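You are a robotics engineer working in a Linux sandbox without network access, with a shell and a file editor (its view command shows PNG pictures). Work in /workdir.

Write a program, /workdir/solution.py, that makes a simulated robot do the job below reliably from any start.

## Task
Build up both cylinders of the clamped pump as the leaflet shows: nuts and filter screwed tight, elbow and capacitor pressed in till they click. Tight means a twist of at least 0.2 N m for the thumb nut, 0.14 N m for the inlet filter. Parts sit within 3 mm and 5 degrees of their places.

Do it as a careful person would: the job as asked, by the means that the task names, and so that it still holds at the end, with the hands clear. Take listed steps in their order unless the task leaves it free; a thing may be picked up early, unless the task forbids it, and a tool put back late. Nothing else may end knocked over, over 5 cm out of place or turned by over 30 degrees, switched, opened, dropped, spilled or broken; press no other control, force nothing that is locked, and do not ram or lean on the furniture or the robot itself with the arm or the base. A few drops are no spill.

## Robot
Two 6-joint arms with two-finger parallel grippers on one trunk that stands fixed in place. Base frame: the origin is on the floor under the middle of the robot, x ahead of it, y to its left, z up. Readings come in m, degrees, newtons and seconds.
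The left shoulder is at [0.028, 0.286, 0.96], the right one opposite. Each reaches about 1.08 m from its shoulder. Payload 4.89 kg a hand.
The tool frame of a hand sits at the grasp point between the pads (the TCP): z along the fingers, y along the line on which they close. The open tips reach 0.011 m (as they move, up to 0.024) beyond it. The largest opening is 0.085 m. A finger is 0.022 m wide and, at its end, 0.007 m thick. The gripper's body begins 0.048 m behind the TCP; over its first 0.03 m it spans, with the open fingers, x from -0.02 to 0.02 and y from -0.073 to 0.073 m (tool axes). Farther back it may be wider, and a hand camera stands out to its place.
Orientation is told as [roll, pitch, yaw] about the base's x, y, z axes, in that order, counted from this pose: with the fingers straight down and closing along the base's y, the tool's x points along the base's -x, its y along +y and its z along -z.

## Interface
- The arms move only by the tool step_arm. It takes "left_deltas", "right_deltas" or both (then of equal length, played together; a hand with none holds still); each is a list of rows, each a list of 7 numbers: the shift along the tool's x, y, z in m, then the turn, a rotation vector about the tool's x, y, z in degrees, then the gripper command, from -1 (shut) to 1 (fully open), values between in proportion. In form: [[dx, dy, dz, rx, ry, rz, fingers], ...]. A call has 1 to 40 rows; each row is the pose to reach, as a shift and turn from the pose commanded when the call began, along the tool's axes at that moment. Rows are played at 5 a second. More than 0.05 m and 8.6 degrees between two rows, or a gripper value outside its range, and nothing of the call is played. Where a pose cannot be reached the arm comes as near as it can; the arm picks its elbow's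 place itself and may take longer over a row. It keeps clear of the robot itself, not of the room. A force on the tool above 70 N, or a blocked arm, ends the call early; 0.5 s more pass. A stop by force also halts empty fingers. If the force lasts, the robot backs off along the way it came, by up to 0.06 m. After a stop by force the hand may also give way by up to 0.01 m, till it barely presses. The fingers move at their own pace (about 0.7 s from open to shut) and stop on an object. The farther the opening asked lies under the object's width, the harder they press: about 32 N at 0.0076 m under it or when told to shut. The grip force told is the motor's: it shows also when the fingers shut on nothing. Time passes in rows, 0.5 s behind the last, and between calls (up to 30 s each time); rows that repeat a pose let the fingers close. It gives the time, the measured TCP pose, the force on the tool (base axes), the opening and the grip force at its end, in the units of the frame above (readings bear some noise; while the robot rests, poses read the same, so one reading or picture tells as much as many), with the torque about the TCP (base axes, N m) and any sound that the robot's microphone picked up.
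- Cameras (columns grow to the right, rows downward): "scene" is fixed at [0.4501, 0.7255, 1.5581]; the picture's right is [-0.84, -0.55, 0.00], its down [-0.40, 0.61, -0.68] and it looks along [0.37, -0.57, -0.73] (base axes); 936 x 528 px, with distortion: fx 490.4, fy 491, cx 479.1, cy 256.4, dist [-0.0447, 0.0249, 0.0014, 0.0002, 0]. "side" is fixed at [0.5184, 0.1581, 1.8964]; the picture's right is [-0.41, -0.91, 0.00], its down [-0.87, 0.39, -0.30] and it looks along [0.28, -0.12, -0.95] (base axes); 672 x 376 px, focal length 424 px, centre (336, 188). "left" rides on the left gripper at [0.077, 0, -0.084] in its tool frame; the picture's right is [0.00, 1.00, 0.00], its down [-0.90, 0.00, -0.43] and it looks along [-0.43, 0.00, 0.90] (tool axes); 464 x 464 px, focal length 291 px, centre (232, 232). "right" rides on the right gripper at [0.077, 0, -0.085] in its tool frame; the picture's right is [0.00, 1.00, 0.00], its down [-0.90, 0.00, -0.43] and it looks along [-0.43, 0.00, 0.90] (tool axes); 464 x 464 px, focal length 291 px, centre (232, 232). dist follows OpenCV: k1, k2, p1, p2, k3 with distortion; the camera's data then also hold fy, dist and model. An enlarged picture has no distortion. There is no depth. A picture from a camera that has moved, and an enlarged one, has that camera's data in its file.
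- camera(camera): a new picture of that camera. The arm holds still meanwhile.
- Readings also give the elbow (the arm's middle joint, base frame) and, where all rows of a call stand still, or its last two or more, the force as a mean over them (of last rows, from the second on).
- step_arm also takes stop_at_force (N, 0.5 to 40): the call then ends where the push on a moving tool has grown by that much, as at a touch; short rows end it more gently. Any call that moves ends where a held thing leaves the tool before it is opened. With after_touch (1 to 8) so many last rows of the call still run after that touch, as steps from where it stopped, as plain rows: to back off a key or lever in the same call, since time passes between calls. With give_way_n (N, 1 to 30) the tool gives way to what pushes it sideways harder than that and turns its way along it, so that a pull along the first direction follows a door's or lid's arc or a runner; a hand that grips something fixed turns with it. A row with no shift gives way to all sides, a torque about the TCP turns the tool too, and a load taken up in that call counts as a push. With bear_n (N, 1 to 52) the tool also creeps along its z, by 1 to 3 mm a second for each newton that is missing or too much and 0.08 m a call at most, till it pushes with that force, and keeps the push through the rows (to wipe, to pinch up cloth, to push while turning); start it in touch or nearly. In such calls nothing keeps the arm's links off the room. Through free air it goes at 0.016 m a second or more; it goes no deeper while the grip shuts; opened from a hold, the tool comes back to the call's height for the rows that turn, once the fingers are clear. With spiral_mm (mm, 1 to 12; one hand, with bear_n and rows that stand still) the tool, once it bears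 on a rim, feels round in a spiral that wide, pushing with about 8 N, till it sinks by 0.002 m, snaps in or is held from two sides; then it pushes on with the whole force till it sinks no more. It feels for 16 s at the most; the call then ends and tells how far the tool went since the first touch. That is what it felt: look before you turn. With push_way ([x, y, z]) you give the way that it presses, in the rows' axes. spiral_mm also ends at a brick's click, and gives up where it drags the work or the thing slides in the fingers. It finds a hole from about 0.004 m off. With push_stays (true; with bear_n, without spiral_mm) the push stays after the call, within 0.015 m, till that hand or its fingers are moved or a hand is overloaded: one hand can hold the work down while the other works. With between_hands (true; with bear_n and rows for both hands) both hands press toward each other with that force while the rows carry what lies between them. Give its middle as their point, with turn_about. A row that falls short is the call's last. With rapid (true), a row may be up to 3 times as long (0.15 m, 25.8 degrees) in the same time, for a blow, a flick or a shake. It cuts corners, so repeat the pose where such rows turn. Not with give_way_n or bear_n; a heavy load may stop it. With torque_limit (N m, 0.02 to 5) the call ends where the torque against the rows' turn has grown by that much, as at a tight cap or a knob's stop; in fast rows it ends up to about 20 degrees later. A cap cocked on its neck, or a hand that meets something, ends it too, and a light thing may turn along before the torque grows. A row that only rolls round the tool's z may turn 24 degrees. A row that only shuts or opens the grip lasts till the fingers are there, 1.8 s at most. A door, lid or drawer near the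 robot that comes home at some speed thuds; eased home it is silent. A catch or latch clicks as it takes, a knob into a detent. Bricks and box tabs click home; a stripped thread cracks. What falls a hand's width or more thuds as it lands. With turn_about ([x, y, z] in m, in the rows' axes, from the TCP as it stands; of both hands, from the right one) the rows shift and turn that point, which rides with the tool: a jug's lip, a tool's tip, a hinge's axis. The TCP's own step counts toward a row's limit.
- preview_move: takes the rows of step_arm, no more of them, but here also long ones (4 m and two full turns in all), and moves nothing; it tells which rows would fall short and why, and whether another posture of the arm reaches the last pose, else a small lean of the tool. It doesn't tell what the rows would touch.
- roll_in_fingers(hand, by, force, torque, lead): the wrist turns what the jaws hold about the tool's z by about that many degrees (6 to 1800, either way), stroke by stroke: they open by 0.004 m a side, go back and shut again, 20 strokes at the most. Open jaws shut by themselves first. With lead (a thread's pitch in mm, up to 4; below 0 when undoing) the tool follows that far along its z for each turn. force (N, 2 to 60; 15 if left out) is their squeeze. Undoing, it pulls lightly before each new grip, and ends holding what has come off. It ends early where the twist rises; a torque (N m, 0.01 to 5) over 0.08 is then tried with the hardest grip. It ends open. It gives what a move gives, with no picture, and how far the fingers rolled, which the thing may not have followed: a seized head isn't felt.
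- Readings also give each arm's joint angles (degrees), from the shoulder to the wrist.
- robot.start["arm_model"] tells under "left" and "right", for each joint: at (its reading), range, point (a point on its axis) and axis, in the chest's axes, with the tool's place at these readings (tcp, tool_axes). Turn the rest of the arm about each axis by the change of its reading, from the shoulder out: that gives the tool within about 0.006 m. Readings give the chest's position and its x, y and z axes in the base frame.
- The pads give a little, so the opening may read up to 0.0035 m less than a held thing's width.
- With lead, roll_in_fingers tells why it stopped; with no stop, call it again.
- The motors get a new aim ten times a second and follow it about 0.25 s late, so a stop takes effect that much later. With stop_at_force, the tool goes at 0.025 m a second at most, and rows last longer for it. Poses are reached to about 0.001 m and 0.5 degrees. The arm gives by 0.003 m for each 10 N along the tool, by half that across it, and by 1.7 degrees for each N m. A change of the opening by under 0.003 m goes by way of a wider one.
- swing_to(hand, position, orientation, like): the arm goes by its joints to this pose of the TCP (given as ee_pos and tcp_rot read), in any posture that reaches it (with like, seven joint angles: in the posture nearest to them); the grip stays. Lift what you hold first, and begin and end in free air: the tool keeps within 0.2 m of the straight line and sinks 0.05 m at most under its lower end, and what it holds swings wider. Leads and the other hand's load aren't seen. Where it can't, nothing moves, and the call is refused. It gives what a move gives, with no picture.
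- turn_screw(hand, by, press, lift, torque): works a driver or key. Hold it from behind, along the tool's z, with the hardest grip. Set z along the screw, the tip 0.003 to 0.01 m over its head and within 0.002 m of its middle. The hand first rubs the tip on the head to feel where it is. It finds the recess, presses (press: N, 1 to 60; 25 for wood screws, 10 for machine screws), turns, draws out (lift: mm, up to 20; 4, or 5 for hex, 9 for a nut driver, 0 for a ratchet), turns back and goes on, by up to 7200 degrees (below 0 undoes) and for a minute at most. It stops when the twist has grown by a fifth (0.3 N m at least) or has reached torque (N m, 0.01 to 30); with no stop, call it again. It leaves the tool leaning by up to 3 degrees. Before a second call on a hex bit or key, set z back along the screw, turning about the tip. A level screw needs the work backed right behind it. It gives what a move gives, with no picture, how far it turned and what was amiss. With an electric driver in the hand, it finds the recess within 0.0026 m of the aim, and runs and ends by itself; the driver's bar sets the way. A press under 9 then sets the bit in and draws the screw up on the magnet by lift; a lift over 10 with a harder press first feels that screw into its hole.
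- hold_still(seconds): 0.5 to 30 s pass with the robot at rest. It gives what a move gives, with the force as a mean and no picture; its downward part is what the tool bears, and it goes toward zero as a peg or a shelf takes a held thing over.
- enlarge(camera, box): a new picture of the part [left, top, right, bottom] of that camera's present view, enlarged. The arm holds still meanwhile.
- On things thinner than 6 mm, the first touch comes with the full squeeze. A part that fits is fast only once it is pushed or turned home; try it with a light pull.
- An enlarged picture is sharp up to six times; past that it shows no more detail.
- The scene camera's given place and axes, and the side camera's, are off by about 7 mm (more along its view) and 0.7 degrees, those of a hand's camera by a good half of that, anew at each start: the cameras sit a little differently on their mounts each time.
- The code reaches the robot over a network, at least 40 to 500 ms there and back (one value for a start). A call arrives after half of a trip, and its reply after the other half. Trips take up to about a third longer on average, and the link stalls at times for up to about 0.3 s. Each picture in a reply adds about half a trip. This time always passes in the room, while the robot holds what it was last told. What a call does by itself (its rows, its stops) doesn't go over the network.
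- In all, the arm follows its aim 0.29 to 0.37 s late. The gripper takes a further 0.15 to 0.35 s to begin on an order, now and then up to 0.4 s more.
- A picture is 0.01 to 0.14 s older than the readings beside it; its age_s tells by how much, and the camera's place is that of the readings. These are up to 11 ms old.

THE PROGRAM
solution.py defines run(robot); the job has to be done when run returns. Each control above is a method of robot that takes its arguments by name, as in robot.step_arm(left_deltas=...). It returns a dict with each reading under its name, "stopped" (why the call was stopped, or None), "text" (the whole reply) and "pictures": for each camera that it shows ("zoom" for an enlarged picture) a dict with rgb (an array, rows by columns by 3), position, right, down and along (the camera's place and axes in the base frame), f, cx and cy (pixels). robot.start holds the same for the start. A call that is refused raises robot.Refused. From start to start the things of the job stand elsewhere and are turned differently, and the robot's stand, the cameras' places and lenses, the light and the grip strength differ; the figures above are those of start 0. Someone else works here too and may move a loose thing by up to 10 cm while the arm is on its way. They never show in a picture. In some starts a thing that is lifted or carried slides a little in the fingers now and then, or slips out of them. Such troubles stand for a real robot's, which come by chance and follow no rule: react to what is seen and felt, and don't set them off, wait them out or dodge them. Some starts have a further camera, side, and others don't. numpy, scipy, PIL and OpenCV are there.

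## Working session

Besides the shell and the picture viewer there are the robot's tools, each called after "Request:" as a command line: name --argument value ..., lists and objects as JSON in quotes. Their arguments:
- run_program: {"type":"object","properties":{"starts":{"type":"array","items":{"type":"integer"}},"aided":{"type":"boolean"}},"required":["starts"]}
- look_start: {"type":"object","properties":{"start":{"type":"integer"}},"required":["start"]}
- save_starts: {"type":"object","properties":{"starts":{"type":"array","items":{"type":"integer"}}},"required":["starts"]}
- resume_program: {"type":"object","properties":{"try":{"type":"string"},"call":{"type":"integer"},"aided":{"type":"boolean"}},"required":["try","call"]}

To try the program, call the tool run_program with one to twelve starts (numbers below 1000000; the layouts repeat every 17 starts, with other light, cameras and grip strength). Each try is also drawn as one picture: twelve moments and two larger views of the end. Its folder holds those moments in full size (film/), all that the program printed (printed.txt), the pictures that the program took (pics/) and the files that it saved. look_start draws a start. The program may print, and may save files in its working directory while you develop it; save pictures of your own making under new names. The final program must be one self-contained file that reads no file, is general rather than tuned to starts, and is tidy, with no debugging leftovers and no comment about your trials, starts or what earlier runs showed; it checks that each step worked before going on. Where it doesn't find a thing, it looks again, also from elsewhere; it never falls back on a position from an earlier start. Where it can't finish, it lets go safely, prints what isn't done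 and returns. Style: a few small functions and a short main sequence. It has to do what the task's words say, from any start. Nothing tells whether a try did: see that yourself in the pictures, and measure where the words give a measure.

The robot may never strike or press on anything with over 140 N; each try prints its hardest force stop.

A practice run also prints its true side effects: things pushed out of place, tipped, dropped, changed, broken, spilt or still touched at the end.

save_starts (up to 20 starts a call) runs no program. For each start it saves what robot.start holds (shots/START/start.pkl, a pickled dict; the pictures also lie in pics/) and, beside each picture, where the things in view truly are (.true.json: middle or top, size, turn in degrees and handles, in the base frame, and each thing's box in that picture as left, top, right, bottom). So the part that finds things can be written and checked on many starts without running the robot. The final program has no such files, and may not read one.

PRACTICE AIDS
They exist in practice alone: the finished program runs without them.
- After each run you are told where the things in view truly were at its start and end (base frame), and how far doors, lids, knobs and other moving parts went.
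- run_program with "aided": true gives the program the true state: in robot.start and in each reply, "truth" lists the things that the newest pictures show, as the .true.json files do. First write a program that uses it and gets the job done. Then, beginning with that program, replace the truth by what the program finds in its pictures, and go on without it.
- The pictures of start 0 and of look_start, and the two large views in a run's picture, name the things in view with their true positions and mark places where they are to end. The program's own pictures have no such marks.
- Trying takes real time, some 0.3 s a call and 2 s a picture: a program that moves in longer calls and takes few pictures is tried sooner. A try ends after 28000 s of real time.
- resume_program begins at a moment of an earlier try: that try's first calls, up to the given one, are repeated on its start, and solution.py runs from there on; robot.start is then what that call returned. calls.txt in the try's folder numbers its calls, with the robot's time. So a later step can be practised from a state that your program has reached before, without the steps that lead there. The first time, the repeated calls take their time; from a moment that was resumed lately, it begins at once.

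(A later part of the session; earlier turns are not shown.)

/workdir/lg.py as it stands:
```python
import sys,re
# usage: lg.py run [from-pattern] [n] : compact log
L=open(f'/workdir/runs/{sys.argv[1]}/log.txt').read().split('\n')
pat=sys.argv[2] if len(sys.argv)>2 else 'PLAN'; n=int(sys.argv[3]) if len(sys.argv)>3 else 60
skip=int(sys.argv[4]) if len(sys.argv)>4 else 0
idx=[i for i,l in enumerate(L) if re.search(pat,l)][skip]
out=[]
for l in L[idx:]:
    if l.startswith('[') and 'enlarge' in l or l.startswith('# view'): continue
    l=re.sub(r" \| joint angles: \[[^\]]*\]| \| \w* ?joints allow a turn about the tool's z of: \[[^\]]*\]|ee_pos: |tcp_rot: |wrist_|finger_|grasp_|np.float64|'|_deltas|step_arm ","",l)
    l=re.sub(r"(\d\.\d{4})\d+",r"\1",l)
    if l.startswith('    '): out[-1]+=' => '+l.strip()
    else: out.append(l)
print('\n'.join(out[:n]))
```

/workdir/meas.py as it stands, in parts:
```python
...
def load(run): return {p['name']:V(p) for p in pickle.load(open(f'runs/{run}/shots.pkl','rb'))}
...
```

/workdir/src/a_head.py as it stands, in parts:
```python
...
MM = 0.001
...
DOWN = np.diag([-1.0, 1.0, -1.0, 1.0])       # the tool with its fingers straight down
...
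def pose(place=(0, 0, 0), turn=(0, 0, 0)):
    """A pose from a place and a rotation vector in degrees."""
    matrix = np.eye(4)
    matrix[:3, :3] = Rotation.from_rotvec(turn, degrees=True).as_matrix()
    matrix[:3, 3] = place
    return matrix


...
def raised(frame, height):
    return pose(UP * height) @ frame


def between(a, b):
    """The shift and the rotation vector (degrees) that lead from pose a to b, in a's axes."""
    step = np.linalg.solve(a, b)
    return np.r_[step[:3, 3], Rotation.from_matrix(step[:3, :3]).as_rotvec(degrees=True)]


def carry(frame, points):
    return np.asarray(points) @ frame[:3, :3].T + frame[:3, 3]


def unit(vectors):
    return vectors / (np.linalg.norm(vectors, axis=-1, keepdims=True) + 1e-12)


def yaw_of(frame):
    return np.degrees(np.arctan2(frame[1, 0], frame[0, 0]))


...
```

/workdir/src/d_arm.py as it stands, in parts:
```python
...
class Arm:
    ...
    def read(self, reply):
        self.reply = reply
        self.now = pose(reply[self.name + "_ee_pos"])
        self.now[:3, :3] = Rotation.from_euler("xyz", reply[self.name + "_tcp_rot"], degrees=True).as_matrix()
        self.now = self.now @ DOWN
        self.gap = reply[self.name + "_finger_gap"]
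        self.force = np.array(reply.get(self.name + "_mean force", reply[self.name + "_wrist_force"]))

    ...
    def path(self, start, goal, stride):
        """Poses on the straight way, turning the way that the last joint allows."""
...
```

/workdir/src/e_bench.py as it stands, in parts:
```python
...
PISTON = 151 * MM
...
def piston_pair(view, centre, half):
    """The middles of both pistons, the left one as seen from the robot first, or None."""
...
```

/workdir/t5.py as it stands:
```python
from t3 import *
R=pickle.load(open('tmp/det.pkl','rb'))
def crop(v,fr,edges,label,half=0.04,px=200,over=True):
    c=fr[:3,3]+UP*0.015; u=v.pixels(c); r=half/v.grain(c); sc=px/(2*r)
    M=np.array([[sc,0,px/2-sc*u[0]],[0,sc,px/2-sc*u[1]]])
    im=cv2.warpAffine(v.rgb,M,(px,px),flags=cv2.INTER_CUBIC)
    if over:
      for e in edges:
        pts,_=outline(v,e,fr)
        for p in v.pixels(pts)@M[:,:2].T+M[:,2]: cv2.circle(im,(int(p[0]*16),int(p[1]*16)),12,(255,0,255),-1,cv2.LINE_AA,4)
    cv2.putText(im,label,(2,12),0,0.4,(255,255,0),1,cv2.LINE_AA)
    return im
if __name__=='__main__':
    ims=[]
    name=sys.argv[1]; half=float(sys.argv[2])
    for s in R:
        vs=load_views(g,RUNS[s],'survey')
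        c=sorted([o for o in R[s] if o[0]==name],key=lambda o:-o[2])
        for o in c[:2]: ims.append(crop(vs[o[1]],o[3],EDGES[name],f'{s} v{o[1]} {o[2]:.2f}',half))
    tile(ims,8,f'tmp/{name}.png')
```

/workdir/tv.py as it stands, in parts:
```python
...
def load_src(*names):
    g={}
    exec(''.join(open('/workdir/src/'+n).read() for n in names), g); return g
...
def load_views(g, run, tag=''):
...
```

```bash
cd /workdir && ls runs | tail -20; ls runs/011_start0; python lg.py 011_start0 PLAN 70
```

```text
008_start0
008_start1
008_start2
008_start3
008_start4
008_start5
009_start10
009_start4
009_start6
009_start7
009_start8
009_start9
010_start11
010_start12
010_start13
010_start14
010_start15
010_start16
011_start0
011_start8
calls.txt
film
film.png
log.txt
pics
printed.txt
solution.py
views
# PLAN capacitor right 0.4656 False lean [1.8117, -6.7615, 0.0] [0.6372, -0.051, 0.7194]
[58] {right: 8 rows, last [0.0358, 0.1012, 0.2267, -0.4619, -17.8633, 9.0001, -0.0588]} => clock: 167.5 | [0.6357, -0.05, 0.8657] | [0.0, -7.0, 15.0] | force: [0.4, 0.2, 0.2] | torque: [-0.04, -0.01, -0.01] | gap: 0.0403 | force: 0.0
# spot capacitor ((0.98), [1.2, 0.5, 0.1, 0.0, 0.0, -0.0]) ((0.18), [1.2, -11.9, 0.0, -0.0, 0.0, 0.0])
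[60] {right: 19 rows, last [0.0105, -0.0013, 0.0892, -0.0, -0.0, 0.0, -0.0588], stop_at_force: 6} => clock: 173.1 | [0.6364, -0.0533, 0.7762] | [0.1, -7.0, 15.0] | force: [-0.5, 0.0, 0.5] | torque: [0.01, 0.03, -0.01] | gap: 0.0403 | force: 0.1
[61] {right: 1 rows, last [0.0, -0.0, 0.0, 0.0, 0.0, 0.0, -1.0]} => clock: 174.8 | [0.6363, -0.0533, 0.7764] | [0.0, -7.0, 15.0] | force: [-0.2, 0.1, 0.1] | mean force: [-0.17, -0.01, 0.18] | torque: [-0.01, -0.02, 0.01] | gap: 0.0292 | force: 31.5
[62] {right: 3 rows, last [-0.0024, 0.0001, -0.0199, 0.0067, -0.0, 0.0, -1.0]} => clock: 176.4 | [0.6365, -0.0521, 0.7965] | [0.1, -7.0, 15.0] | force: [0.4, 0.9, -0.9] | torque: [0.02, -0.02, 0.04] | gap: 0.0292 | force: 32.2
[63] {right: 2 rows, last [-0.0085, -0.0, -0.0695, 0.0062, -0.0, 0.0, -1.0]} => clock: 177.8 | [0.636, -0.051, 0.8674] | [0.0, -7.0, 15.0] | force: [0.0, -0.8, -0.6] | torque: [-0.03, 0.02, 0.01] | gap: 0.0292 | force: 31.6
[64] {right: 11 rows, last [-0.0935, 0.0289, 0.0171, 1.8437, 0.0001, 15.0159, -1.0]} => clock: 181.0 | [0.7187, -0.0013, 0.8616] | [0.0, -6.8, -0.3] | force: [-0.1, 0.2, -1.0] | torque: [0.0, -0.02, -0.04] | gap: 0.0292 | force: 31.6
# in hand capacitor [0.9319, 0.6942] [-0.09, 0.87, 0.66, 0.99, -0.02, -0.0]
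[66] {right: 1 rows, last [0.0011, -0.0, 0.0106, -0.0248, 0.9789, -0.0066, -1.0]} => clock: 182.9 | [0.7195, -0.0009, 0.8513] | [0.1, -6.1, -0.3] | force: [-0.7, 0.5, -0.2] | torque: [-0.01, -0.04, 0.02] | gap: 0.0292 | force: 32.0
# over [0.71, -0.61, 28.58, 0.09, 0.08, -0.16] force [-0.7, 0.5, -0.2]
[67] {right: 7 rows, last [0.0006, 0.0, 0.006, 0.0031, 0.0047, -0.0088, -1.0], stop_at_force: 4} => clock: 185.3 | [0.7203, -0.0001, 0.8444] | [0.1, -6.1, -0.3] | force: [-0.9, -0.1, -0.7] | torque: [-0.01, 0.03, 0.03] | gap: 0.0292 | force: 32.2
[68] {right: 12 rows, last [0.0025, -0.0, 0.0234, 0.0, -0.0, 0.0, -1.0], stop_at_force: 5} => clock: 188.0 | [0.7208, -0.0, 0.8305] | [0.0, -6.3, -0.3] | force: [-1.5, 0.5, -1.8] | torque: [-0.04, -0.1, 0.0] | gap: 0.0292 | force: 31.5 | heard: snap | stopped in row 9 (right hand): the force on the tool changed by as much as was asked; the commanded pose now lies on the rows line, as far along as the tool got
# down [-0.1, 0.89, 7.79, 0.29, -0.02, -0.17] force [-1.5, 0.5, -1.8]
[69] {right: 8 rows, last [-0.0, 0.0, -0.0, -0.0, -0.0, 0.0, -1.0], bear_n: 15, push_way: [0.1097, -0.0, 0.9939]} => clock: 190.6 | [0.7208, -0.0, 0.8305] | [0.0, -6.3, -0.4] | force: [-5.0, -3.1, 14.6] | mean force: [-4.51, -2.06, 13.5] | torque: [-0.11, 0.08, -0.07] | gap: 0.0292 | force: 31.7
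# press [-0.09, 0.89, 7.79, 0.29, -0.02, -0.27] force [-4.51, -2.06, 13.5]
[70] {right: 8 rows, last [-0.0, 0.0, -0.0, 0.0, 0.0, -0.0, -1.0], bear_n: 30, push_way: [0.1097, 5.4210e-20, 0.9939]} => clock: 193.3 | [0.7208, -0.0, 0.8305] | [0.1, -6.4, -0.3] | force: [-8.1, -4.1, 29.4] | mean force: [-8.24, -4.3, 27.72] | torque: [-0.13, 0.16, 0.01] | gap: 0.0292 | force: 31.8
# press [-0.19, 0.98, 7.79, 0.39, 0.07, -0.16] force [-8.24, -4.3, 27.72]
[71] {right: 8 rows, last [-0.0, 0.0, -0.0, -0.0, -0.0, 0.0, -1.0], bear_n: 45, push_way: [0.1114, -0.0017, 0.9937]} => clock: 195.9 | [0.7225, -0.0001, 0.8187] | [0.1, -6.8, -0.3] | force: [-5.5, -5.0, 43.3] | mean force: [-6.09, -3.9, 36.81] | torque: [-0.21, 0.22, -0.02] | gap: 0.0292 | force: 31.9
# press [-0.1, 3.08, -3.99, 0.79, 0.07, -0.16] force [-6.09, -3.9, 36.81]
[72] {right: 1 rows, last [0.0, -0.0, 0.0, 0.0, 0.0, -0.0, -0.1059]} => clock: 198.9 | [0.7233, 0.0003, 0.8188] | [0.1, -6.8, -0.3] | force: [0.8, 0.0, 0.0] | mean force: [-0.15, 0.01, 0.05] | torque: [-0.01, 0.02, -0.05] | gap: 0.038 | force: 0.0 | heard: pop
[73] {right: 3 rows, last [-0.0024, 0.0, -0.0199, 0.0, 0.0, -0.0, -0.1059]} => clock: 200.4 | [0.7204, -0.0001, 0.8138] | [0.1, -6.0, 0.2] | force: [0.3, 0.7, 0.8] | torque: [0.0, -0.03, 0.0] | gap: 0.038 | force: 0.3
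[74] {right: 2 rows, last [-0.0107, 0.0002, -0.0894, 0.0, 0.0, -0.0, -0.1059]} => clock: 201.9 | [0.7215, 0.0013, 0.9038] | [0.1, -6.0, 0.1] | force: [0.7, 0.7, -0.7] | torque: [0.01, 0.05, 0.0] | gap: 0.038 | force: 0.0
# spot capacitor ((0.39), [0.1, 5.6, 0.0, 0.0, 0.0, 0.0]) ((0.32), [0.1, -9.1, 0.0, 0.0, 0.0, 0.0])
# truth 
# PLAN sleeve left 0.3064 False lean [0.0001, -0.0, 0.0] [0.7174, 0.2783, 0.7194]
[76] {right: 18 rows, last [0.2172, -0.6207, -0.1996, 0.0821, 6.8002, -0.2937, -0.1059]} => clock: 210.8 | [0.4828, -0.6197, 1.0792] | [0.0, 0.6, 0.4] | force: [-0.9, 0.2, 0.5] | torque: [0.01, -0.01, 0.02] | gap: 0.038 | force: 0.0
# not arrived None [-0.0027, 0.0002, 0.0209, 0.0021, 0.6, -0.4]
[77] {right: 1 rows, last [-0.0, 0.0, -0.0, -0.0, 0.0, 0.0, -0.1059]} => clock: 212.9 | [0.4828, -0.6197, 1.0791] | [0.0, 0.6, 0.4] | force: [1.1, -0.7, -0.1] | mean force: [0.16, -0.12, 0.03] | torque: [0.02, -0.01, -0.01] | gap: 0.038 | force: 0.0
# not arrived None [-0.0027, 0.0002, 0.021, 0.0021, 0.6, -0.4]
# TROUBLE the right arm did not arrive (None)
# PLAN sleeve left 0.3064 False lean [0.0001, -0.0, 0.0] [0.7174, 0.2783, 0.7194]
[78] {left: 14 rows, last [-0.2372, -0.3419, 0.254, -0.0053, -0.0053, 0.0053, 0.4118]} => clock: 220.0 | [0.7189, 0.2799, 0.8443] | [-0.1, 0.2, 0.1] | force: [0.4, 0.2, 0.1] | torque: [0.01, 0.0, 0.03] | gap: 0.0603 | force: 0.0
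# spot sleeve ((0.81), [1.1, 1.1, 0.4, 0.0, -0.0, 0.0])
[80] {left: 19 rows, last [-0.0011, -0.0012, 0.0895, -0.0049, -0.0103, 0.005, 0.4118], stop_at_force: 6} => clock: 225.6 | [0.7207, 0.278, 0.7574] | [-0.1, 0.1, 0.1] | force: [-0.5, 0.2, 0.8] | torque: [0.02, 0.02, 0.02] | gap: 0.0603 | force: 0.0
[81] {left: 1 rows, last [-0.0, 0.0, -0.0, 0.0, 0.0, -0.0, -1.0]} => clock: 227.9 | [0.7207, 0.278, 0.7574] | [-0.1, 0.1, 0.1] | force: [0.4, -0.4, 0.2] | mean force: [0.01, -0.06, -0.1] | torque: [0.03, 0.01, 0.0] | gap: 0.0501 | force: 31.3
[82] {left: 3 rows, last [0.0001, -0.0, -0.02, -0.0048, -0.0048, 0.0048, -1.0]} => clock: 229.6 | [0.7203, 0.2789, 0.7768] | [-0.1, 0.1, 0.1] | force: [0.0, 0.5, 0.3] | torque: [-0.01, -0.02, 0.0] | gap: 0.0501 | force: 31.8
[83] {left: 2 rows, last [0.0001, -0.0001, -0.07, -0.0045, -0.0046, 0.0045, -1.0]} => clock: 230.9 | [0.7181, 0.2789, 0.8464] | [-0.1, 0.2, 0.1] | force: [-0.6, 0.6, -0.5] | torque: [0.01, -0.01, -0.01] | gap: 0.0501 | force: 31.7
[84] {left: 12 rows, last [-0.0739, -0.212, -0.0735, 0.0808, 0.105, 15.0329, -1.0]} => clock: 234.5 | [0.7941, 0.0677, 0.9208] | [-0.4, 0.3, -14.9] | force: [-0.5, -1.0, -1.3] | torque: [0.02, -0.01, 0.02] | gap: 0.0501 | force: 31.7
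# in hand sleeve [0.7671, 0.74] [0.11, -0.7, 0.49, 0.26, 0.08, -0.0]
[86] {left: 1 rows, last [-0.0008, 0.0001, 0.0105, 0.0645, 0.2537, 0.005, -1.0]} => clock: 236.3 | [0.7948, 0.0685, 0.9103] | [-0.4, 0.3, -14.9] | force: [0.5, 0.7, -0.6] | torque: [0.0, 0.02, 0.03] | gap: 0.0501 | force: 31.7
# over [-3.39, 0.7, 31.81, 0.06, -0.22, 0.13] force [0.5, 0.7, -0.6]
[87] {left: 7 rows, last [-0.0, -0.0001, 0.006, -0.009, 0.0025, 0.0051, -1.0], stop_at_force: 4} => clock: 238.7 | [0.7946, 0.0665, 0.9064] | [-0.7, 0.5, -14.9] | force: [0.0, 0.5, 0.2] | torque: [-0.02, 0.05, 0.01] | gap: 0.0501 | force: 31.3 | stopped in row 7 (left hand): the force on the tool changed by as much as was asked; the commanded pose now lies on the rows line, as far along as the tool got
# down [-1.21, 0.9, 27.92, -0.14, -0.52, 0.13] force [0.0, 0.5, 0.2]
[88] {left: 3 rows, last [-0.0, 0.0, -0.0, -0.0, -0.0, 0.0, -1.0], bear_n: 10, spiral_mm: 3, push_way: [-0.0087, 0.0122, 0.9998]} => clock: 242.6 | [0.794, 0.065, 0.8794] | [-0.1, 0.5, -14.9] | force: [0.2, 0.3, 0.0] | mean force: [-1.59, -0.99, 3.23] | torque: [0.0, 0.0, 0.01] | gap: 0.0501 | force: 32.2 | the left tool went since the first touch: [-0.0014, -0.0003, -0.0264] | stopped in row 3 (left hand): it sank and bears again, or is held from two sides; the commanded pose is now the measured one
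# spiral [0.0, 0.71, 0.92, -0.14, 0.08, 0.13] force [-1.59, -0.99, 3.23]
[89] {left: 1 rows, last [-0.0, 0.0, -0.0, 0.0, 0.0, 0.0, 0.3647]} => clock: 244.4 | [0.794, 0.0649, 0.8793] | [-0.1, 0.5, -14.9] | force: [-0.9, -0.3, 0.4] | mean force: [-0.2, 0.02, 0.12] | torque: [-0.01, 0.02, 0.01] | gap: 0.0581 | force: 0.0
[90] {left: 3 rows, last [0.0002, -0.0, -0.02, -0.0, -0.0, -0.0, 0.3647]} => clock: 246.0 | [0.795, 0.0648, 0.8992] | [-0.1, 0.5, -14.9] | force: [0.2, 0.6, -0.2] | torque: [0.0, 0.0, 0.02] | gap: 0.0581 | force: 0.1
[91] {left: 2 rows, last [0.0008, -0.0002, -0.09, -0.0, -0.0, -0.0, 0.3647]} => clock: 248.3 | [0.7954, 0.0654, 0.9878] | [-0.1, 0.5, -14.9] | force: [-0.1, 0.7, 0.7] | torque: [0.0, 0.0, -0.02] | gap: 0.0581 | force: 0.1
# spot sleeve ((0.56), [0.2, 0.6, 0.1, 0.0, -0.0, 0.0]) ((0.11), [28.7, 37.0, -0.0, -0.0, -0.0, 0.0])
# truth sleeve [1.0, 66.0] z[122, 156] y145.0 t0
# PLAN sleeve right 2.3146 False lean [-1.8117, -6.7615, 0.0] [0.8969, -0.0454, 0.7194]
[93] {left: 16 rows, last [0.4478, 0.4553, -0.1082, -0.0344, -0.5102, -14.8995, 0.3647]} => clock: 254.6 | [0.4785, 0.6226, 1.0986] | [-0.3, -0.5, -0.2] | force: [0.3, 0.7, 1.4] | torque: [-0.04, 0.01, 0.02] | gap: 0.0581 | force: 0.1
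[94] {right: 21 rows, last [-0.3657, 0.5351, 0.077, 9.3401, 0.6122, -157.2604, 0.4118]} => clock: 259.8 | [0.8432, -0.082, 0.9994] | [-0.5, 6.0, 158.0] | force: [-0.5, -0.2, -0.2] | torque: [0.02, -0.01, 0.0] | gap: 0.0599 | force: 0.0
[95] {right: 5 rows, last [0.0098, -0.053, 0.179, 0.0208, 0.3177, -7.5, 0.4118]} => clock: 261.8 | [0.8895, -0.0424, 0.8238] | [0.4, 6.4, 165.5] | force: [0.0, -0.1, 0.4] | torque: [0.01, -0.05, -0.02] | gap: 0.0599 | force: 0.2
# not arrived None [-0.0089, -0.001, 0.0225, -0.3417, -0.5983, -0.4987]
[96] {right: 1 rows, last [-0.0, 0.0, 0.0, 0.0, 0.0, 0.0, 0.4118]} => clock: 263.1 | [0.8895, -0.0427, 0.8234] | [0.3, 6.4, 165.5] | force: [-0.7, 0.0, 0.3] | mean force: [-0.28, -0.26, 0.31] | torque: [0.01, -0.03, 0.01] | gap: 0.0599 | force: 0.2
# not arrived None [-0.0089, -0.0007, 0.0229, -0.2417, -0.5987, -0.4982]
# TROUBLE the right arm did not arrive (None)
# PLAN sleeve right 2.0146 False lean [-1.8117, -6.7615, 0.0] [0.8969, -0.0454, 0.7194]
[97] {right: 9 rows, last [-0.0, 0.0, 0.0, 0.0, 0.0, 0.0, 0.4118]} => clock: 267.1 | [0.8926, -0.0424, 0.8229] | [0.4, 6.4, 165.5] | force: [0.7, -0.4, 0.2] | torque: [0.01, 0.0, -0.03] | gap: 0.0599 | force: 0.1
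# not arrived None [-0.0061, -0.0018, 0.0238, -0.3417, -0.5983, -0.4987]
[98] {right: 1 rows, last [-0.0, 0.0, 0.0, 0.0, 0.0, 0.0, 0.4118]} => clock: 268.4 | [0.8925, -0.0424, 0.8223] | [0.3, 6.4, 165.5] | force: [1.4, 0.4, 1.1] | mean force: [0.18, 0.31, 0.44] | torque: [0.02, 0.03, 0.02] | gap: 0.0599 | force: 0.0
# not arrived None [-0.0062, -0.0018, 0.0244, -0.2417, -0.5987, -0.4982]
# TROUBLE the right arm did not arrive (None)
# PLAN sleeve right 2.0146 False lean [-1.8117, -6.7615, 0.0] [0.8969, -0.0454, 0.7194]
[99] {right: 9 rows, last [-0.0, 0.0, 0.0, 0.0, 0.0, 0.0, 0.4118]} => clock: 272.6 | [0.8925, -0.0444, 0.8228] | [0.4, 6.4, 165.5] | force: [-0.1, 0.2, -0.5] | torque: [0.0, -0.01, -0.01] | gap: 0.0599 | force: 0.1
# not arrived None [-0.0057, 0.0001, 0.0239, -0.3417, -0.5983, -0.4987]
[100] {right: 1 rows, last [-0.0, 0.0, 0.0, 0.0, 0.0, 0.0, 0.4118]} => clock: 273.8 | [0.8925, -0.0444, 0.8224] | [0.3, 6.4, 165.5] | force: [-0.5, 0.0, -0.4] | mean force: [0.04, 0.08, 0.07] | torque: [0.01, -0.03, 0.03] | gap: 0.0599 | force: 0.1
# not arrived None [-0.0057, 0.0001, 0.0243, -0.2417, -0.5987, -0.4982]
```

View /workdir/start0/pics/000_scene.png

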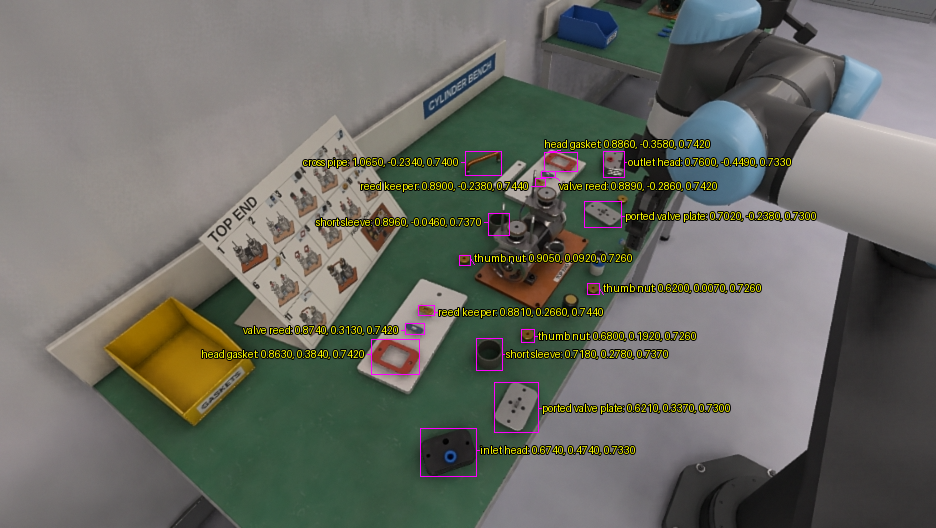

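```bash
cd /workdir && cat > tmp/exp1.py <<'EOF'
def run(robot):
    import json
    arm = Arm(robot, "left")
    rec = []
    def go(goal, tag, stride=0.045, **o):
        poses = arm.path(arm.aim, goal, stride)
        rows = [[*between(arm.aim, t).tolist(), 1] for t in poses]
        r = robot.step_arm(left_deltas=rows, **o)
        arm.read(r); arm.aim = goal
        rec.append(dict(tag=tag, aim=goal.tolist(), now=arm.now.tolist(), j=r["left_joint angles"], t=r["clock"], f=r["left_wrist_force"], stopped=r["stopped"]))
    rng = np.random.default_rng(0)
    home = pose((0.78, 0.1, 1.02)) @ DOWN
    go(home, "home")
    for k in range(10):
        go(raised(home, 0.01), "up10"); go(home, "down10")
    for k in range(8):
        go(raised(home, 0.05), "up50"); go(home, "down50")
    for k in range(12):
        go(raised(home, -0.002 * (k + 1)), "down2")
    go(home, "home")
    for k in range(12):
        go(raised(home, -0.0005 * (k + 1)), "down.5")
    go(home, "home")
    for k in range(10):
        go(pose((0.0005 * (k + 1), 0, 0)) @ home, "x.5")
    for k in range(10):
        go(pose((0.005 - 0.0005 * (k + 1), 0, 0)) @ home, "-x.5")
    for k in range(10):
        go(pose((0, 0.0005 * (k + 1), 0)) @ home, "y.5")
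    for k in range(10):
        go(pose((0, 0.005 - 0.0005 * (k + 1), 0)) @ home, "-y.5")
    for k in range(5):
        go(home, "still")
    for k in range(6):
        go(raised(home, 0.01), "up10g", stride=0.001, stop_at_force=10); go(home, "down10g", stride=0.001, stop_at_force=10)
    for k in range(20):
        go(pose(rng.normal(size=3) * 0.05) @ home, "rand")
        go(home, "back")
    json.dump(rec, open("rec.json", "w"))
EOF
cat src/a_head.py src/b_shapes.py src/c_vision.py src/d_arm.py tmp/exp1.py > solution.py
```

```text
(no output)
```

Request:
run_program --starts '[0]'

```text
start 0: the program ran to its end; ended at 232 s after 160 calls; force stops 0; side effects: none; picture: runs/012_start0/film.png
truly, at the start (base frame, m): short sleeve middle [0.718, 0.278, 0.737], turned 160.0 degrees; ported valve plate middle [0.621, 0.337, 0.73], turned 6.0 degrees; valve reed middle [0.874, 0.313, 0.742], turned -82.0 degrees; reed keeper middle [0.881, 0.266, 0.744], turned -82.0 degrees; head gasket middle [0.863, 0.384, 0.742], turned -82.0 degrees; inlet head middle [0.674, 0.474, 0.733], turned -38.0 degrees; short sleeve middle [0.896, -0.046, 0.737], turned -1.0 degrees; ported valve plate middle [0.702, -0.238, 0.73], turned -103.0 degrees; valve reed middle [0.889, -0.286, 0.742], turned -92.0 degrees; reed keeper middle [0.89, -0.238, 0.744], turned -92.0 degrees; head gasket middle [0.886, -0.358, 0.742], turned -92.0 degrees; outlet head middle [0.76, -0.449, 0.733], turned 22.0 degrees; cross pipe middle [1.065, -0.234, 0.74], turned -114.0 degrees; thumb nut middle [0.68, 0.192, 0.726], turned 63.0 degrees; thumb nut middle [0.905, 0.092, 0.726], turned -86.0 degrees; thumb nut middle [0.62, 0.007, 0.726], turned -75.0 degrees
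truly, at the end (base frame, m): short sleeve middle [0.718, 0.278, 0.737], turned 160.0 degrees; ported valve plate middle [0.621, 0.337, 0.73], turned 6.0 degrees; valve reed middle [0.874, 0.313, 0.742], turned -82.0 degrees; reed keeper middle [0.881, 0.266, 0.744], turned -82.0 degrees; head gasket middle [0.863, 0.384, 0.742], turned -82.0 degrees; inlet head middle [0.674, 0.474, 0.733], turned -38.0 degrees; short sleeve middle [0.896, -0.046, 0.737], turned -1.0 degrees; ported valve plate middle [0.702, -0.238, 0.73], turned -103.0 degrees; valve reed middle [0.889, -0.286, 0.742], turned -92.0 degrees; reed keeper middle [0.89, -0.238, 0.744], turned -92.0 degrees; head gasket middle [0.886, -0.358, 0.742], turned -92.0 degrees; outlet head middle [0.76, -0.449, 0.733], turned 22.0 degrees; cross pipe middle [1.065, -0.234, 0.74], turned -114.0 degrees; thumb nut middle [0.68, 0.192, 0.726], turned 63.0 degrees; thumb nut middle [0.905, 0.092, 0.726], turned -86.0 degrees; thumb nut middle [0.62, 0.007, 0.726], turned -75.0 degrees
```

```bash
cd /workdir && cat > tmp/an1.py <<'EOF'
import json,numpy as np,sys
from scipy.spatial.transform import Rotation as R
rec=json.load(open(f'runs/{sys.argv[1]}/rec.json'))
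for r in rec:
    a,n=np.array(r['aim']),np.array(r['now'])
    e=(n[:3,3]-a[:3,3])*1e3; rot=R.from_matrix(n[:3,:3]@a[:3,:3].T).as_rotvec(degrees=True)
    print(r['tag'].ljust(8),' '.join('%5.1f'%x for x in e),'|',' '.join('%5.2f'%x for x in rot), r['stopped'] or '')
EOF
python tmp/an1.py 012_start0 | pr -2 -t -w 120 -l 200
```

```text
home	  -0.5	-0.5  -0.6 |  0.00  0.20  0.00		    -x.5       0.1   0.3   0.0 |  0.00	0.00  0.00
up10	   0.0	-0.2  -1.2 |  0.00  0.00  0.00		    -x.5      -0.4  -0.4   0.3 |  0.00	0.00  0.00
down10	  -0.3	-0.3  -0.8 |  0.00  0.00  0.00		    -x.5       0.4  -0.4  -0.9 |  0.00	0.00  0.00
up10	  -0.4	-0.2  -1.0 |  0.00  0.00  0.00		    y.5	      -0.2  -0.1  -0.7 |  0.00	0.00  0.00
down10	  -0.5	-0.2  -0.2 |  0.00  0.00  0.00		    y.5	      -0.2  -0.6  -0.7 |  0.00	0.00  0.00
up10	   0.0	-0.4  -0.1 |  0.00  0.00  0.00		    y.5	       0.0   0.6  -0.7 |  0.00	0.00  0.00
down10	  -0.1	-0.4   1.0 |  0.00  0.00  0.00		    y.5	       0.0   0.1   0.2 |  0.00	0.00  0.00
up10	  -0.4	 0.6   0.5 |  0.00  0.00  0.00		    y.5	      -0.3   0.4   0.2 |  0.00	0.00  0.00
down10	   0.0	-0.3   0.7 |  0.00  0.00  0.00		    y.5	      -0.4  -0.1   0.2 |  0.00	0.00  0.00
up10	   0.3	-0.3  -0.2 |  0.00  0.00  0.00		    y.5	      -0.4  -0.6   0.2 |  0.00	0.00  0.00
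down10	   0.1	 0.0  -0.9 |  0.00  0.00  0.00		    y.5	      -0.8  -0.4  -0.5 |  0.00	0.00  0.00
up10	   0.4	-0.3  -0.6 |  0.00  0.00  0.00		    y.5	      -0.4  -0.2  -0.7 |  0.00	0.00  0.00
down10	   0.8	 1.3  -0.9 |  0.00  0.00  0.00		    y.5	      -0.4  -0.8  -0.7 |  0.00	0.00  0.00
up10	  -0.1	 0.4  -1.0 |  0.00  0.00  0.00		    -y.5      -0.4  -0.3  -0.7 |  0.00	0.00  0.00
down10	  -0.2	 0.4   0.2 |  0.00  0.00  0.00		    -y.5       0.5  -0.6  -1.0 |  0.00	0.00  0.00
up10	  -0.6	-0.8  -0.9 |  0.00  0.00  0.00		    -y.5       0.6  -0.1  -1.0 |  0.00	0.00  0.00
down10	  -1.3	 0.2  -0.2 |  0.00  0.00  0.00		    -y.5      -0.3  -0.3  -1.0 |  0.00	0.00  0.00
up10	  -0.6	-0.7  -0.7 |  0.00  0.00  0.00		    -y.5      -0.1  -0.5  -0.6 |  0.00	0.00  0.00
down10	  -1.1	-0.3  -0.9 |  0.00  0.00  0.00		    -y.5       0.0  -0.0  -0.6 |  0.00	0.00  0.00
up10	   0.0	-0.1  -1.2 |  0.00  0.00  0.00		    -y.5       0.0   0.5  -0.6 |  0.00	0.00  0.00
down10	  -0.4	 0.1  -0.7 |  0.00  0.00  0.00		    -y.5       0.6   0.2  -1.0 |  0.00	0.00  0.00
up50	  -1.0	 1.1  -0.7 |  0.00  0.00  0.00		    -y.5      -0.1   0.1  -0.1 |  0.00	0.00  0.00
down50	  -2.1	 0.5  -0.5 |  0.00  0.00  0.00		    -y.5       0.2  -0.2   0.2 |  0.00	0.00  0.00
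up50	  -1.6	-0.2  -0.5 |  0.00  0.00  0.00		    still      0.2  -0.2   0.1 |  0.00	0.00  0.00
down50	  -1.2	-0.5  -1.4 |  0.00  0.00  0.00		    still      0.2  -0.2   0.1 |  0.00	0.00  0.00
up50	  -1.7	 0.2  -1.0 |  0.00  0.00  0.00		    still      0.2  -0.2   0.1 |  0.00	0.00  0.00
down50	  -0.9	-0.6  -0.2 |  0.00  0.00  0.00		    still      0.2  -0.2   0.1 |  0.00	0.00  0.00
up50	  -0.4	 0.1  -1.1 |  0.00  0.00  0.00		    still      0.2  -0.2   0.1 |  0.00	0.00  0.00
down50	   0.2	-1.0  -1.1 |  0.00  0.10  0.00		    up10g      0.2  -0.1   0.0 |  0.00	0.00  0.00
up50	  -0.6	-1.1  -0.2 |  0.00 -0.10  0.00		    down10g   -0.4   0.3   0.1 |  0.00	0.00  0.00
down50	   0.5	-0.5   0.3 |  0.00  0.00  0.00		    up10g      0.2  -0.5   0.0 |  0.00	0.00  0.00
up50	   0.8	-1.2   1.1 |  0.00 -0.10  0.00		    down10g   -0.1   0.4   0.2 |  0.00	0.00  0.00
down50	  -0.6	-0.8   0.1 |  0.00  0.00  0.00		    up10g      0.0   0.2  -0.5 |  0.00	0.00  0.00
up50	   0.5	-0.4  -1.5 |  0.00  0.00  0.00		    down10g    0.0   0.3   0.2 |  0.00	0.00  0.00
down50	  -0.5	-0.8   0.2 |  0.00  0.00  0.00		    up10g      0.3   0.1   0.3 |  0.00	0.00  0.00
up50	   0.1	 0.4   0.7 |  0.00 -0.10  0.00		    down10g    0.0   0.2   0.3 |  0.00	0.00  0.00
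down50	  -0.6	 1.5   0.4 |  0.00  0.10  0.00		    up10g     -0.1   0.1  -0.5 |  0.00	0.00  0.00
down2	  -0.1	 0.4   0.6 |  0.00  0.00  0.00		    down10g   -0.5   0.8   0.3 |  0.00	0.00  0.00
down2	   0.0	 0.6   0.9 |  0.00  0.00  0.00		    up10g      0.0   0.3  -0.5 |  0.00	0.00  0.00
down2	   0.1	 0.5   0.5 |  0.00  0.00  0.00		    down10g    0.2   0.4   0.6 |  0.00	0.00  0.00
down2	   0.6	-0.3   0.3 |  0.00  0.00  0.00		    rand       0.5   2.3   1.0 |  0.00 -0.10  0.00
down2	   0.6	-0.3  -0.1 |  0.00  0.00  0.00		    back       0.1   0.7   1.5 |  0.00	0.00  0.00
down2	  -0.1	 0.6  -0.6 |  0.00  0.00  0.00		    rand       0.9   0.5   0.7 |  0.10	0.00  0.00
down2	   0.0	 0.5   0.3 |  0.00  0.00  0.00		    back       1.4   1.5   0.6 | -0.10	0.00  0.00
down2	   0.1	 0.3   0.2 |  0.00  0.00  0.00		    rand       1.5   0.1   1.6 | -0.10	0.10  0.00
down2	   0.1	 0.2   0.5 |  0.00  0.00  0.00		    back       0.7  -0.8   1.0 |  0.10 -0.10  0.00
down2	   0.1	 0.4   0.2 |  0.00  0.00  0.00		    rand       0.7  -1.5  -0.5 |  0.00 -0.10  0.00
down2	   0.5	-0.5   0.3 |  0.00  0.00  0.00		    back      -0.7  -0.1  -1.6 | -0.10	0.10  0.00
down2	   0.6	-0.4   0.0 |  0.00  0.00  0.00		    rand       0.7  -0.6  -0.6 |  0.00 -0.10  0.00
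home	   0.1	 0.6  -1.2 |  0.00  0.00  0.00		    back       0.0   2.9   1.6 |  0.00	0.10  0.00
down.5	   0.2	 0.4  -0.4 |  0.00  0.00  0.00		    rand       0.3   0.6   0.8 |  0.00 -0.10  0.00
down.5	   0.2	 0.4   0.1 |  0.00  0.00  0.00		    back      -0.2  -0.5   1.0 | -0.10	0.10  0.00
down.5	   0.1	 0.4  -0.5 |  0.00  0.00  0.00		    rand      -0.9  -0.8   0.4 | -0.10	0.00  0.00
down.5	   0.1	 0.4   0.0 |  0.00  0.00  0.00		    back      -0.2  -0.2  -0.6 |  0.10	0.00  0.00
down.5	   0.1	 0.4  -0.4 |  0.00  0.00  0.00		    rand      -0.8  -0.6  -1.1 | -0.10 -0.10 -0.00
down.5	   0.1	 0.4   0.1 |  0.00  0.00  0.00		    back      -0.1   0.1   2.0 | -0.10 -0.10 -0.00
down.5	   0.1	 0.4   0.6 |  0.00  0.00  0.00		    rand       0.1   0.4   1.2 |  0.00	0.10  0.00
down.5	   0.1	 0.4   0.2 |  0.00  0.00  0.00		    back      -2.2   0.1   0.2 |  0.00 -0.10  0.00
down.5	   0.1	 0.5  -0.3 |  0.00  0.00  0.00		    rand      -0.8  -1.1   0.9 |  0.00 -0.10  0.00
down.5	   0.1	 0.5   0.2 |  0.00  0.00  0.00		    back      -0.8  -0.5   0.6 | -0.10	0.10  0.00
down.5	   0.2	 0.4  -0.2 |  0.00  0.00  0.00		    rand      -0.3  -0.1  -0.0 |  0.00 -0.10  0.00
down.5	   0.2	 0.4   0.3 |  0.00  0.00  0.00		    back       0.2  -0.2   0.6 |  0.00	0.10  0.00
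home	  -0.3	 0.6  -0.1 |  0.00  0.00  0.00		    rand       0.7   0.1   1.8 | -0.10	0.00  0.00
x.5	   0.0	-0.4   0.3 |  0.00  0.00  0.00		    back       1.4   1.7  -1.0 |  0.00	0.00  0.00
x.5	   0.2	 0.4   0.3 |  0.00  0.00  0.00		    rand       1.5  -0.9  -0.5 |  0.00 -0.10  0.00
x.5	  -0.3	 0.3   0.2 |  0.00  0.00  0.00		    back       0.3  -0.2   0.5 |  0.00	0.10  0.00
x.5	  -0.8	 0.3   0.2 |  0.00  0.00  0.00		    rand     -26.2  20.8 -26.1 |  0.00 -0.40  0.00
x.5	  -0.6	-0.7   0.3 |  0.00  0.00  0.00		    back     -24.1  19.3 -25.1 |  0.00 -0.40  0.00
x.5	  -0.4	 0.1   0.0 |  0.00  0.00  0.00		    rand     -27.5  19.2 -25.0 | -0.10 -0.30 -0.00
x.5	  -0.9	 0.1  -0.1 |  0.00  0.00  0.00		    back     -27.5  20.0 -26.2 |  0.00 -0.40  0.00
x.5	   0.0	-0.1   0.2 |  0.00  0.00  0.00		    rand     -28.1  20.8 -26.7 | -0.10 -0.40 -0.00
x.5	  -0.5	-0.1   0.3 |  0.00  0.00  0.00		    back     -27.1  20.5 -27.9 |  0.10 -0.30  0.00
x.5	  -1.0	-0.1   0.3 |  0.00  0.00  0.00		    rand     -26.4  20.8 -26.6 | -0.10 -0.30 -0.00
-x.5	  -0.6	-0.3  -0.9 |  0.00  0.00  0.00		    back     -25.6  21.8 -26.4 |  0.00 -0.50  0.10
-x.5	  -0.1	-0.3  -0.8 |  0.00  0.00  0.00		    rand     -25.9  20.6 -26.3 |  0.00 -0.50  0.00
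-x.5	  -0.9	-0.1   0.2 |  0.00  0.00  0.00		    back     -27.0  20.4 -25.5 |  0.00 -0.20  0.00
-x.5	  -0.5	-0.1   0.1 |  0.00  0.00  0.00		    rand     -26.2  21.4 -28.1 | -0.10 -0.50  0.10
-x.5	   0.0	-0.1   0.2 |  0.00  0.00  0.00		    back     -26.7  21.2 -26.0 |  0.00 -0.20  0.00
-x.5	   0.5	-0.1   0.2 |  0.00  0.00  0.00		    rand     -26.6  21.2 -24.3 |  0.10 -0.30  0.00
-x.5	   0.1	-0.6   0.3 |  0.00  0.00  0.00		    back     -26.6  21.3 -25.5 | -0.20 -0.50 -0.00
```

```bash
cd /workdir && sed -n 140,150p runs/012_start0/calls.txt | cut -c1-400; python - <<'EOF'
import json,numpy as np
rec=json.load(open('/workdir/runs/012_start0/rec.json'))
for r in rec[141:148]:
    print(r['tag'],np.array(r['aim'])[:3,3].round(4),np.array(r['now'])[:3,3].round(4),r['j'],r['t'],r['f'],r['stopped'])
EOF
grep -h -o "| [a-z][^|]*short[^|]*" runs/0*/log.txt | sort | uniq -c | head
```

```text
140 201.1 s step_arm
141 202.5 s step_arm
142 203.8 s step_arm
143 205.0 s step_arm
144 206.2 s step_arm
145 207.5 s step_arm
146 208.9 s step_arm
147 210.7 s step_arm
148 213.4 s step_arm
149 214.9 s step_arm
150 217.2 s step_arm
back [0.78 0.1  1.02] [0.7802 0.0998 1.0206] [14.1, 42.2, 0.0, 49.6, 91.7, 89.9, 14.1] 203.8 [-0.1, -0.6, 0.4] None
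rand [0.807  0.1107 1.0378] [0.8077 0.1108 1.0396] [12.9, 46.3, 0.0, 39.6, 85.9, 89.9, 12.9] 205.0 [0.7, 0.2, -0.2] None
back [0.78 0.1  1.02] [0.7814 0.1017 1.019 ] [14.0, 42.1, 0.0, 49.9, 92.1, 90.0, 14.0] 206.2 [0.0, -0.5, 0.3] None
rand [0.7473 0.0935 1.0592] [0.7488 0.0926 1.0587] [15.3, 37.4, 0.0, 52.1, 89.6, 90.0, 15.3] 207.5 [0.0, -0.6, 0.3] None
back [0.78 0.1  1.02] [0.7803 0.0998 1.0205] [14.2, 42.1, 0.0, 49.7, 91.8, 89.9, 14.2] 208.9 [-0.6, -0.2, 0.2] None
rand [0.8547 0.037  1.0957] [0.8285 0.0578 1.0696] [16.2, 63.3, 0.0, 2.6, 66.3, 90.1, 16.2] 210.7 [-0.2, 1.3, -0.4] None
back [0.78 0.1  1.02] [0.7559 0.1193 0.9949] [13.2, 37.3, 0.0, 61.8, 99.5, 90.1, 13.2] 213.4 [-0.5, -0.3, 0.6] None
```

```bash
cd /workdir && cat t7.py; grep -h "^# calibrate\|^# pump" runs/011_start*/log.txt | cut -c1-220
```

```text
from t5 import *
PISTON=0.151
for s in (4,6,7,8,9,10,11,12,13,14):
    vs=load_views(g,RUNS[s],'calibrate')
    for hand in ('left','right'):
        res=[]
        for dot in (0,1):
            seen=[]
            for v in vs:
                if v.info['hand']!=hand: continue
                P=v.info['pump']; c=carry(P,(0,0,0.151)); M=v.info['mount']
                f=[fr for mark,fr in sightings(v,EDGES['piston'],c,0.11,0,2) if mark>0.4]
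                if len(f)<2: continue
                f.sort(key=lambda fr:-carry(np.linalg.inv(P),fr[:3,3])[1])
                if dot: f=[fit(v,[ring(3.8,0,DARK)],fr,(0.01,0.01,0.0001,0.01,0.01,0.01),0.001)[0] for fr in f]
                seen.append((v.info['tool'],unit(carry(np.linalg.inv(v.camera),[fr[:3,3] for fr in f]))))
            pistons=np.array([[0,.066,PISTON],[0,-.066,PISTON]])
            def misses(guess):
                mount = M @ pose(guess[:3], guess[3:6])
                places = carry(P @ pose(guess[6:9], (0, 0, guess[9])), pistons)
                sideways = [np.cross(carry(np.linalg.inv(tool @ mount), places), rays) for tool, rays in seen]
                return np.r_[np.ravel(sideways) / MM, guess[:3] / 0.05, guess[3:6] / 5]
            r=least_squares(misses,np.zeros(10),loss='soft_l1',f_scale=0.2,x_scale='jac')
            Q=P@pose(r.x[6:9],(0,0,r.x[9]))
            res.append('rms %.3f max %.2f  %s %.2f'%(r.fun[:-6].std(),abs(r.fun[:-6]).max(),np.round(Q[:3,3]*1000,1),yaw_of(Q)))
        print(s,hand[0],len(seen),' | '.join(res))
# calibrate left 6 rms 0.3432 max 1.3889 [-2.8852, 1.8743, -4.9354, 0.1267, -0.6741, 0.0222, 6.4641, -2.4463, 1.5318, -0.3144]
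# calibrate left 7 rms 0.3301 max 1.2695 [-3.0859, 1.7728, -5.427, 0.0611, -0.6252, 0.0344, 6.4422, -2.4778, 1.9158, -0.3094]
# calibrate left 8 rms 0.3225 max 1.2369 [-3.0765, 1.5723, -5.5804, 0.0085, -0.6142, 0.0012, 6.4277, -2.4724, 1.9465, -0.269]
# pump left [0.79, -0.0002, 0.7194] -0.1286 41.8
# calibrate right 6 rms 0.3227 max 1.2922 [-1.9225, -2.2828, -8.4709, -0.3313, -0.1246, 0.3911, 6.48, -2.2796, 0.9136, -0.1579]
# calibrate right 7 rms 0.3482 max 1.5657 [-2.4466, -2.2761, -9.1925, -0.3889, -0.0014, 0.4166, 6.4446, -2.2545, 1.4751, -0.1769]
# calibrate right 8 rms 0.3468 max 1.685 [-2.5166, -2.4613, -9.2453, -0.4317, 0.0289, 0.3767, 6.4429, -2.2531, 1.4231, -0.1548]
# pump right [0.7901, 0.0001, 0.7189] -0.0145 77.9
# calibrate left 6 rms 0.2097 max 0.8746 [3.114, -5.662, 0.3657, -0.2826, -0.0289, -0.0399, -4.498, -2.2933, -1.3108, 0.0059]
# calibrate left 7 rms 0.2184 max 0.825 [3.3334, -5.3537, 0.5381, -0.1943, -0.0808, -0.0483, -4.4751, -2.26, -1.5777, -0.0076]
# calibrate left 8 rms 0.2126 max 0.8624 [3.134, -5.3155, 0.6528, -0.1752, -0.0386, -0.0191, -4.4818, -2.2815, -1.6084, -0.0221]
# pump left [0.7398, -0.1, 0.7198] -0.0392 34.2
# calibrate right 6 rms 0.2945 max 1.2484 [-3.5899, 2.7986, 3.9931, 0.5106, -0.146, -0.4923, -4.17, -2.2469, -1.8008, 0.1155]
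# calibrate right 7 rms 0.2878 max 1.2708 [-3.5721, 2.7222, 3.8695, 0.4899, -0.1501, -0.4929, -4.1551, -2.2371, -1.8754, 0.1069]
# calibrate right 8 rms 0.273 max 1.1639 [-3.135, 2.747, 3.6815, 0.4823, -0.2445, -0.5204, -4.1526, -2.2339, -1.8308, 0.1034]
# pump right [0.7402, -0.1, 0.7196] 0.0864 64.7
```

```bash
cd /workdir && cat > t12.py <<'EOF'
from tv import *
g=load_src('a_head.py','b_shapes.py','c_vision.py','d_arm.py','e_bench.py'); globals().update(g)
for run in sys.argv[1].split(','):
    vs=load_views(g,run,'calibrate')
    for hand in ('left','right'):
        seen=[]
        for v in vs:
            if v.info['hand']!=hand: continue
            P=v.info['pump']; c=carry(P,(0,0,0.151)); M=v.info['mount']
            pair=piston_pair(v,c,0.11)
            if pair: 
                l=carry(np.linalg.inv(v.camera),pair); seen.append((v.info['tool'],l/l[:,2:]))
        pistons=np.array([[0,.066,PISTON],[0,-.066,PISTON]])
        for name,w in (('plain',[0,0,0,0]),('f',[1,0,0,0]),('k1',[0,1,0,0]),('f+k1',[1,1,0,0]),('pp',[0,0,1,1]),('f+pp',[1,0,1,1])):
            def misses(guess):
                mount = M @ pose(guess[:3], guess[3:6])
                places = carry(P @ pose(guess[6:9], (0, 0, guess[9])), pistons)
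                e=guess[10:]*w
                def fix(r):
                    r=r.copy(); r[:,:2]=(r[:,:2]+e[2:])*(1+e[0]+e[1]*(r[:,:2]**2).sum(1,keepdims=True)); return unit(r)
                sideways = [np.cross(carry(np.linalg.inv(tool @ mount), places), fix(rays)) for tool, rays in seen]
                return np.r_[np.ravel(sideways) / MM, guess[:3] / 0.05, guess[3:6] / 5, guess[10:]/0.3]
            r=least_squares(misses,np.zeros(14),x_scale='jac')
            Q=P@pose(r.x[6:9],(0,0,r.x[9]))
            print(run,hand[0],len(seen),name.ljust(5),'rms %.3f max %.2f  %s %.2f'%(r.fun[:-10].std(),abs(r.fun[:-10]).max(),np.round(Q[:3,3]*1000,1),yaw_of(Q)),(r.x[:6]*[1e3,1e3,1e3,1,1,1]).round(2),(r.x[10:]*w).round(4))
EOF
OMP_NUM_THREADS=1 python t12.py 011_start0,011_start8
```

```text
011_start0 l 8 plain rms 0.323 max 1.06  [ 7.900e+02 -2.000e-01  7.194e+02] -0.10 [-3.01  1.28 -5.01 -0.02 -0.62 -0.01] [0. 0. 0. 0.]
011_start0 l 8 f     rms 0.276 max 1.11  [ 7.901e+02 -2.000e-01  7.195e+02] -0.10 [ -2.61   2.71 -10.52   0.23  -0.69  -0.02] [-0.0199  0.      0.      0.    ]
011_start0 l 8 k1    rms 0.320 max 1.08  [ 7.900e+02 -2.000e-01  7.193e+02] -0.07 [-3.16  1.42 -5.42  0.   -0.59 -0.02] [ 0.     -0.0057  0.      0.    ]
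011_start0 l 8 f+k1  rms 0.275 max 1.10  [ 7.901e+02 -2.000e-01  7.195e+02] -0.12 [-2.530e+00  2.710e+00 -1.057e+01  2.300e-01 -7.100e-01 -1.000e-02] [-0.0207  0.0024  0.      0.    ]
011_start0 l 8 pp    rms 0.312 max 1.10  [ 7.900e+02 -2.000e-01  7.197e+02] -0.09 [-2.9   1.34 -4.08  0.73 -0.76 -0.03] [0.     0.     0.0023 0.0134]
011_start0 l 8 f+pp  rms 0.275 max 1.08  [ 7.901e+02 -2.000e-01  7.195e+02] -0.09 [ -2.82   2.76 -10.5    0.27  -0.76  -0.03] [-0.0199 -0.      0.0022  0.0006]
011_start0 r 8 plain rms 0.314 max 1.04  [790.   0. 719.] -0.06 [-1.62 -2.8  -8.61 -0.47 -0.17  0.35] [0. 0. 0. 0.]
011_start0 r 8 f     rms 0.232 max 0.98  [790.    0.  719.1] -0.05 [ -1.72  -0.9  -15.71  -0.12  -0.16   0.36] [-0.0255  0.      0.      0.    ]
011_start0 r 8 k1    rms 0.313 max 1.06  [790.   0. 719.] -0.06 [-1.56 -2.74 -8.84 -0.46 -0.18  0.35] [-0.     -0.0031  0.      0.    ]
011_start0 r 8 f+k1  rms 0.227 max 0.94  [790.   -0.  719.2] -0.03 [ -1.88  -0.88 -15.8   -0.11  -0.13   0.35] [-0.0278  0.0066  0.      0.    ]
011_start0 r 8 pp    rms 0.290 max 1.14  [790.    0.  719.2] -0.04 [-2.26 -2.7  -7.18  0.51 -0.22  0.35] [ 0.     -0.      0.0031  0.017 ]
011_start0 r 8 f+pp  rms 0.228 max 1.03  [790.1   0.  719. ] -0.02 [ -2.14  -1.05 -15.53  -0.19  -0.29   0.33] [-0.0251  0.      0.0041 -0.001 ]
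011_start8 l 8 plain rms 0.219 max 0.79  [ 739.9 -100.   719.7] -0.00 [ 3.12 -5.46  0.97 -0.19 -0.03 -0.02] [0. 0. 0. 0.]
011_start8 l 8 f     rms 0.192 max 0.68  [ 739.9 -100.   719.8] 0.00 [ 3.5  -4.51 -2.54 -0.01 -0.11 -0.04] [-0.0131  0.      0.      0.    ]
011_start8 l 8 k1    rms 0.216 max 0.85  [ 739.9 -100.1  719.7] 0.01 [ 3.07 -5.32  0.65 -0.16 -0.02 -0.03] [ 0.     -0.0045  0.      0.    ]
011_start8 l 8 f+k1  rms 0.191 max 0.67  [ 739.9 -100.   719.8] -0.00 [ 3.55 -4.51 -2.63 -0.01 -0.12 -0.04] [-0.014   0.0021  0.      0.    ]
011_start8 l 8 pp    rms 0.208 max 0.71  [ 739.9 -100.   719.9] -0.01 [ 3.59 -5.58  1.63  0.29 -0.02 -0.02] [ 0.      0.     -0.0021  0.009 ]
011_start8 l 8 f+pp  rms 0.189 max 0.71  [ 739.9 -100.   719.8] -0.00 [ 3.72 -4.67 -1.94  0.15 -0.07 -0.03] [-0.0118 -0.     -0.0017  0.0033]
011_start8 r 8 plain rms 0.270 max 0.96  [ 740.2 -100.   719.6] 0.05 [-3.01  2.4   4.18  0.44 -0.28 -0.52] [0. 0. 0. 0.]
011_start8 r 8 f     rms 0.217 max 0.88  [ 740.2 -100.   719.7] 0.05 [-3.08  4.2  -1.08  0.78 -0.26 -0.51] [-0.0203  0.      0.      0.    ]
011_start8 r 8 k1    rms 0.266 max 0.99  [ 740.2 -100.   719.5] 0.05 [-2.93  2.53  3.81  0.47 -0.29 -0.52] [ 0.     -0.0049  0.      0.    ]
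011_start8 r 8 f+k1  rms 0.215 max 0.84  [ 740.2 -100.   719.7] 0.06 [-3.16  4.27 -1.29  0.79 -0.25 -0.51] [-0.0223  0.0041  0.      0.    ]
011_start8 r 8 pp    rms 0.256 max 0.98  [ 740.2 -100.   719.8] 0.03 [-3.05  2.5   5.32  1.23 -0.18 -0.49] [ 0.     -0.     -0.002   0.0137]
011_start8 r 8 f+pp  rms 0.217 max 0.87  [ 740.2 -100.   719.7] 0.04 [-2.99  4.21 -0.83  0.88 -0.23 -0.5 ] [-0.0199  0.     -0.0011  0.0018]
```

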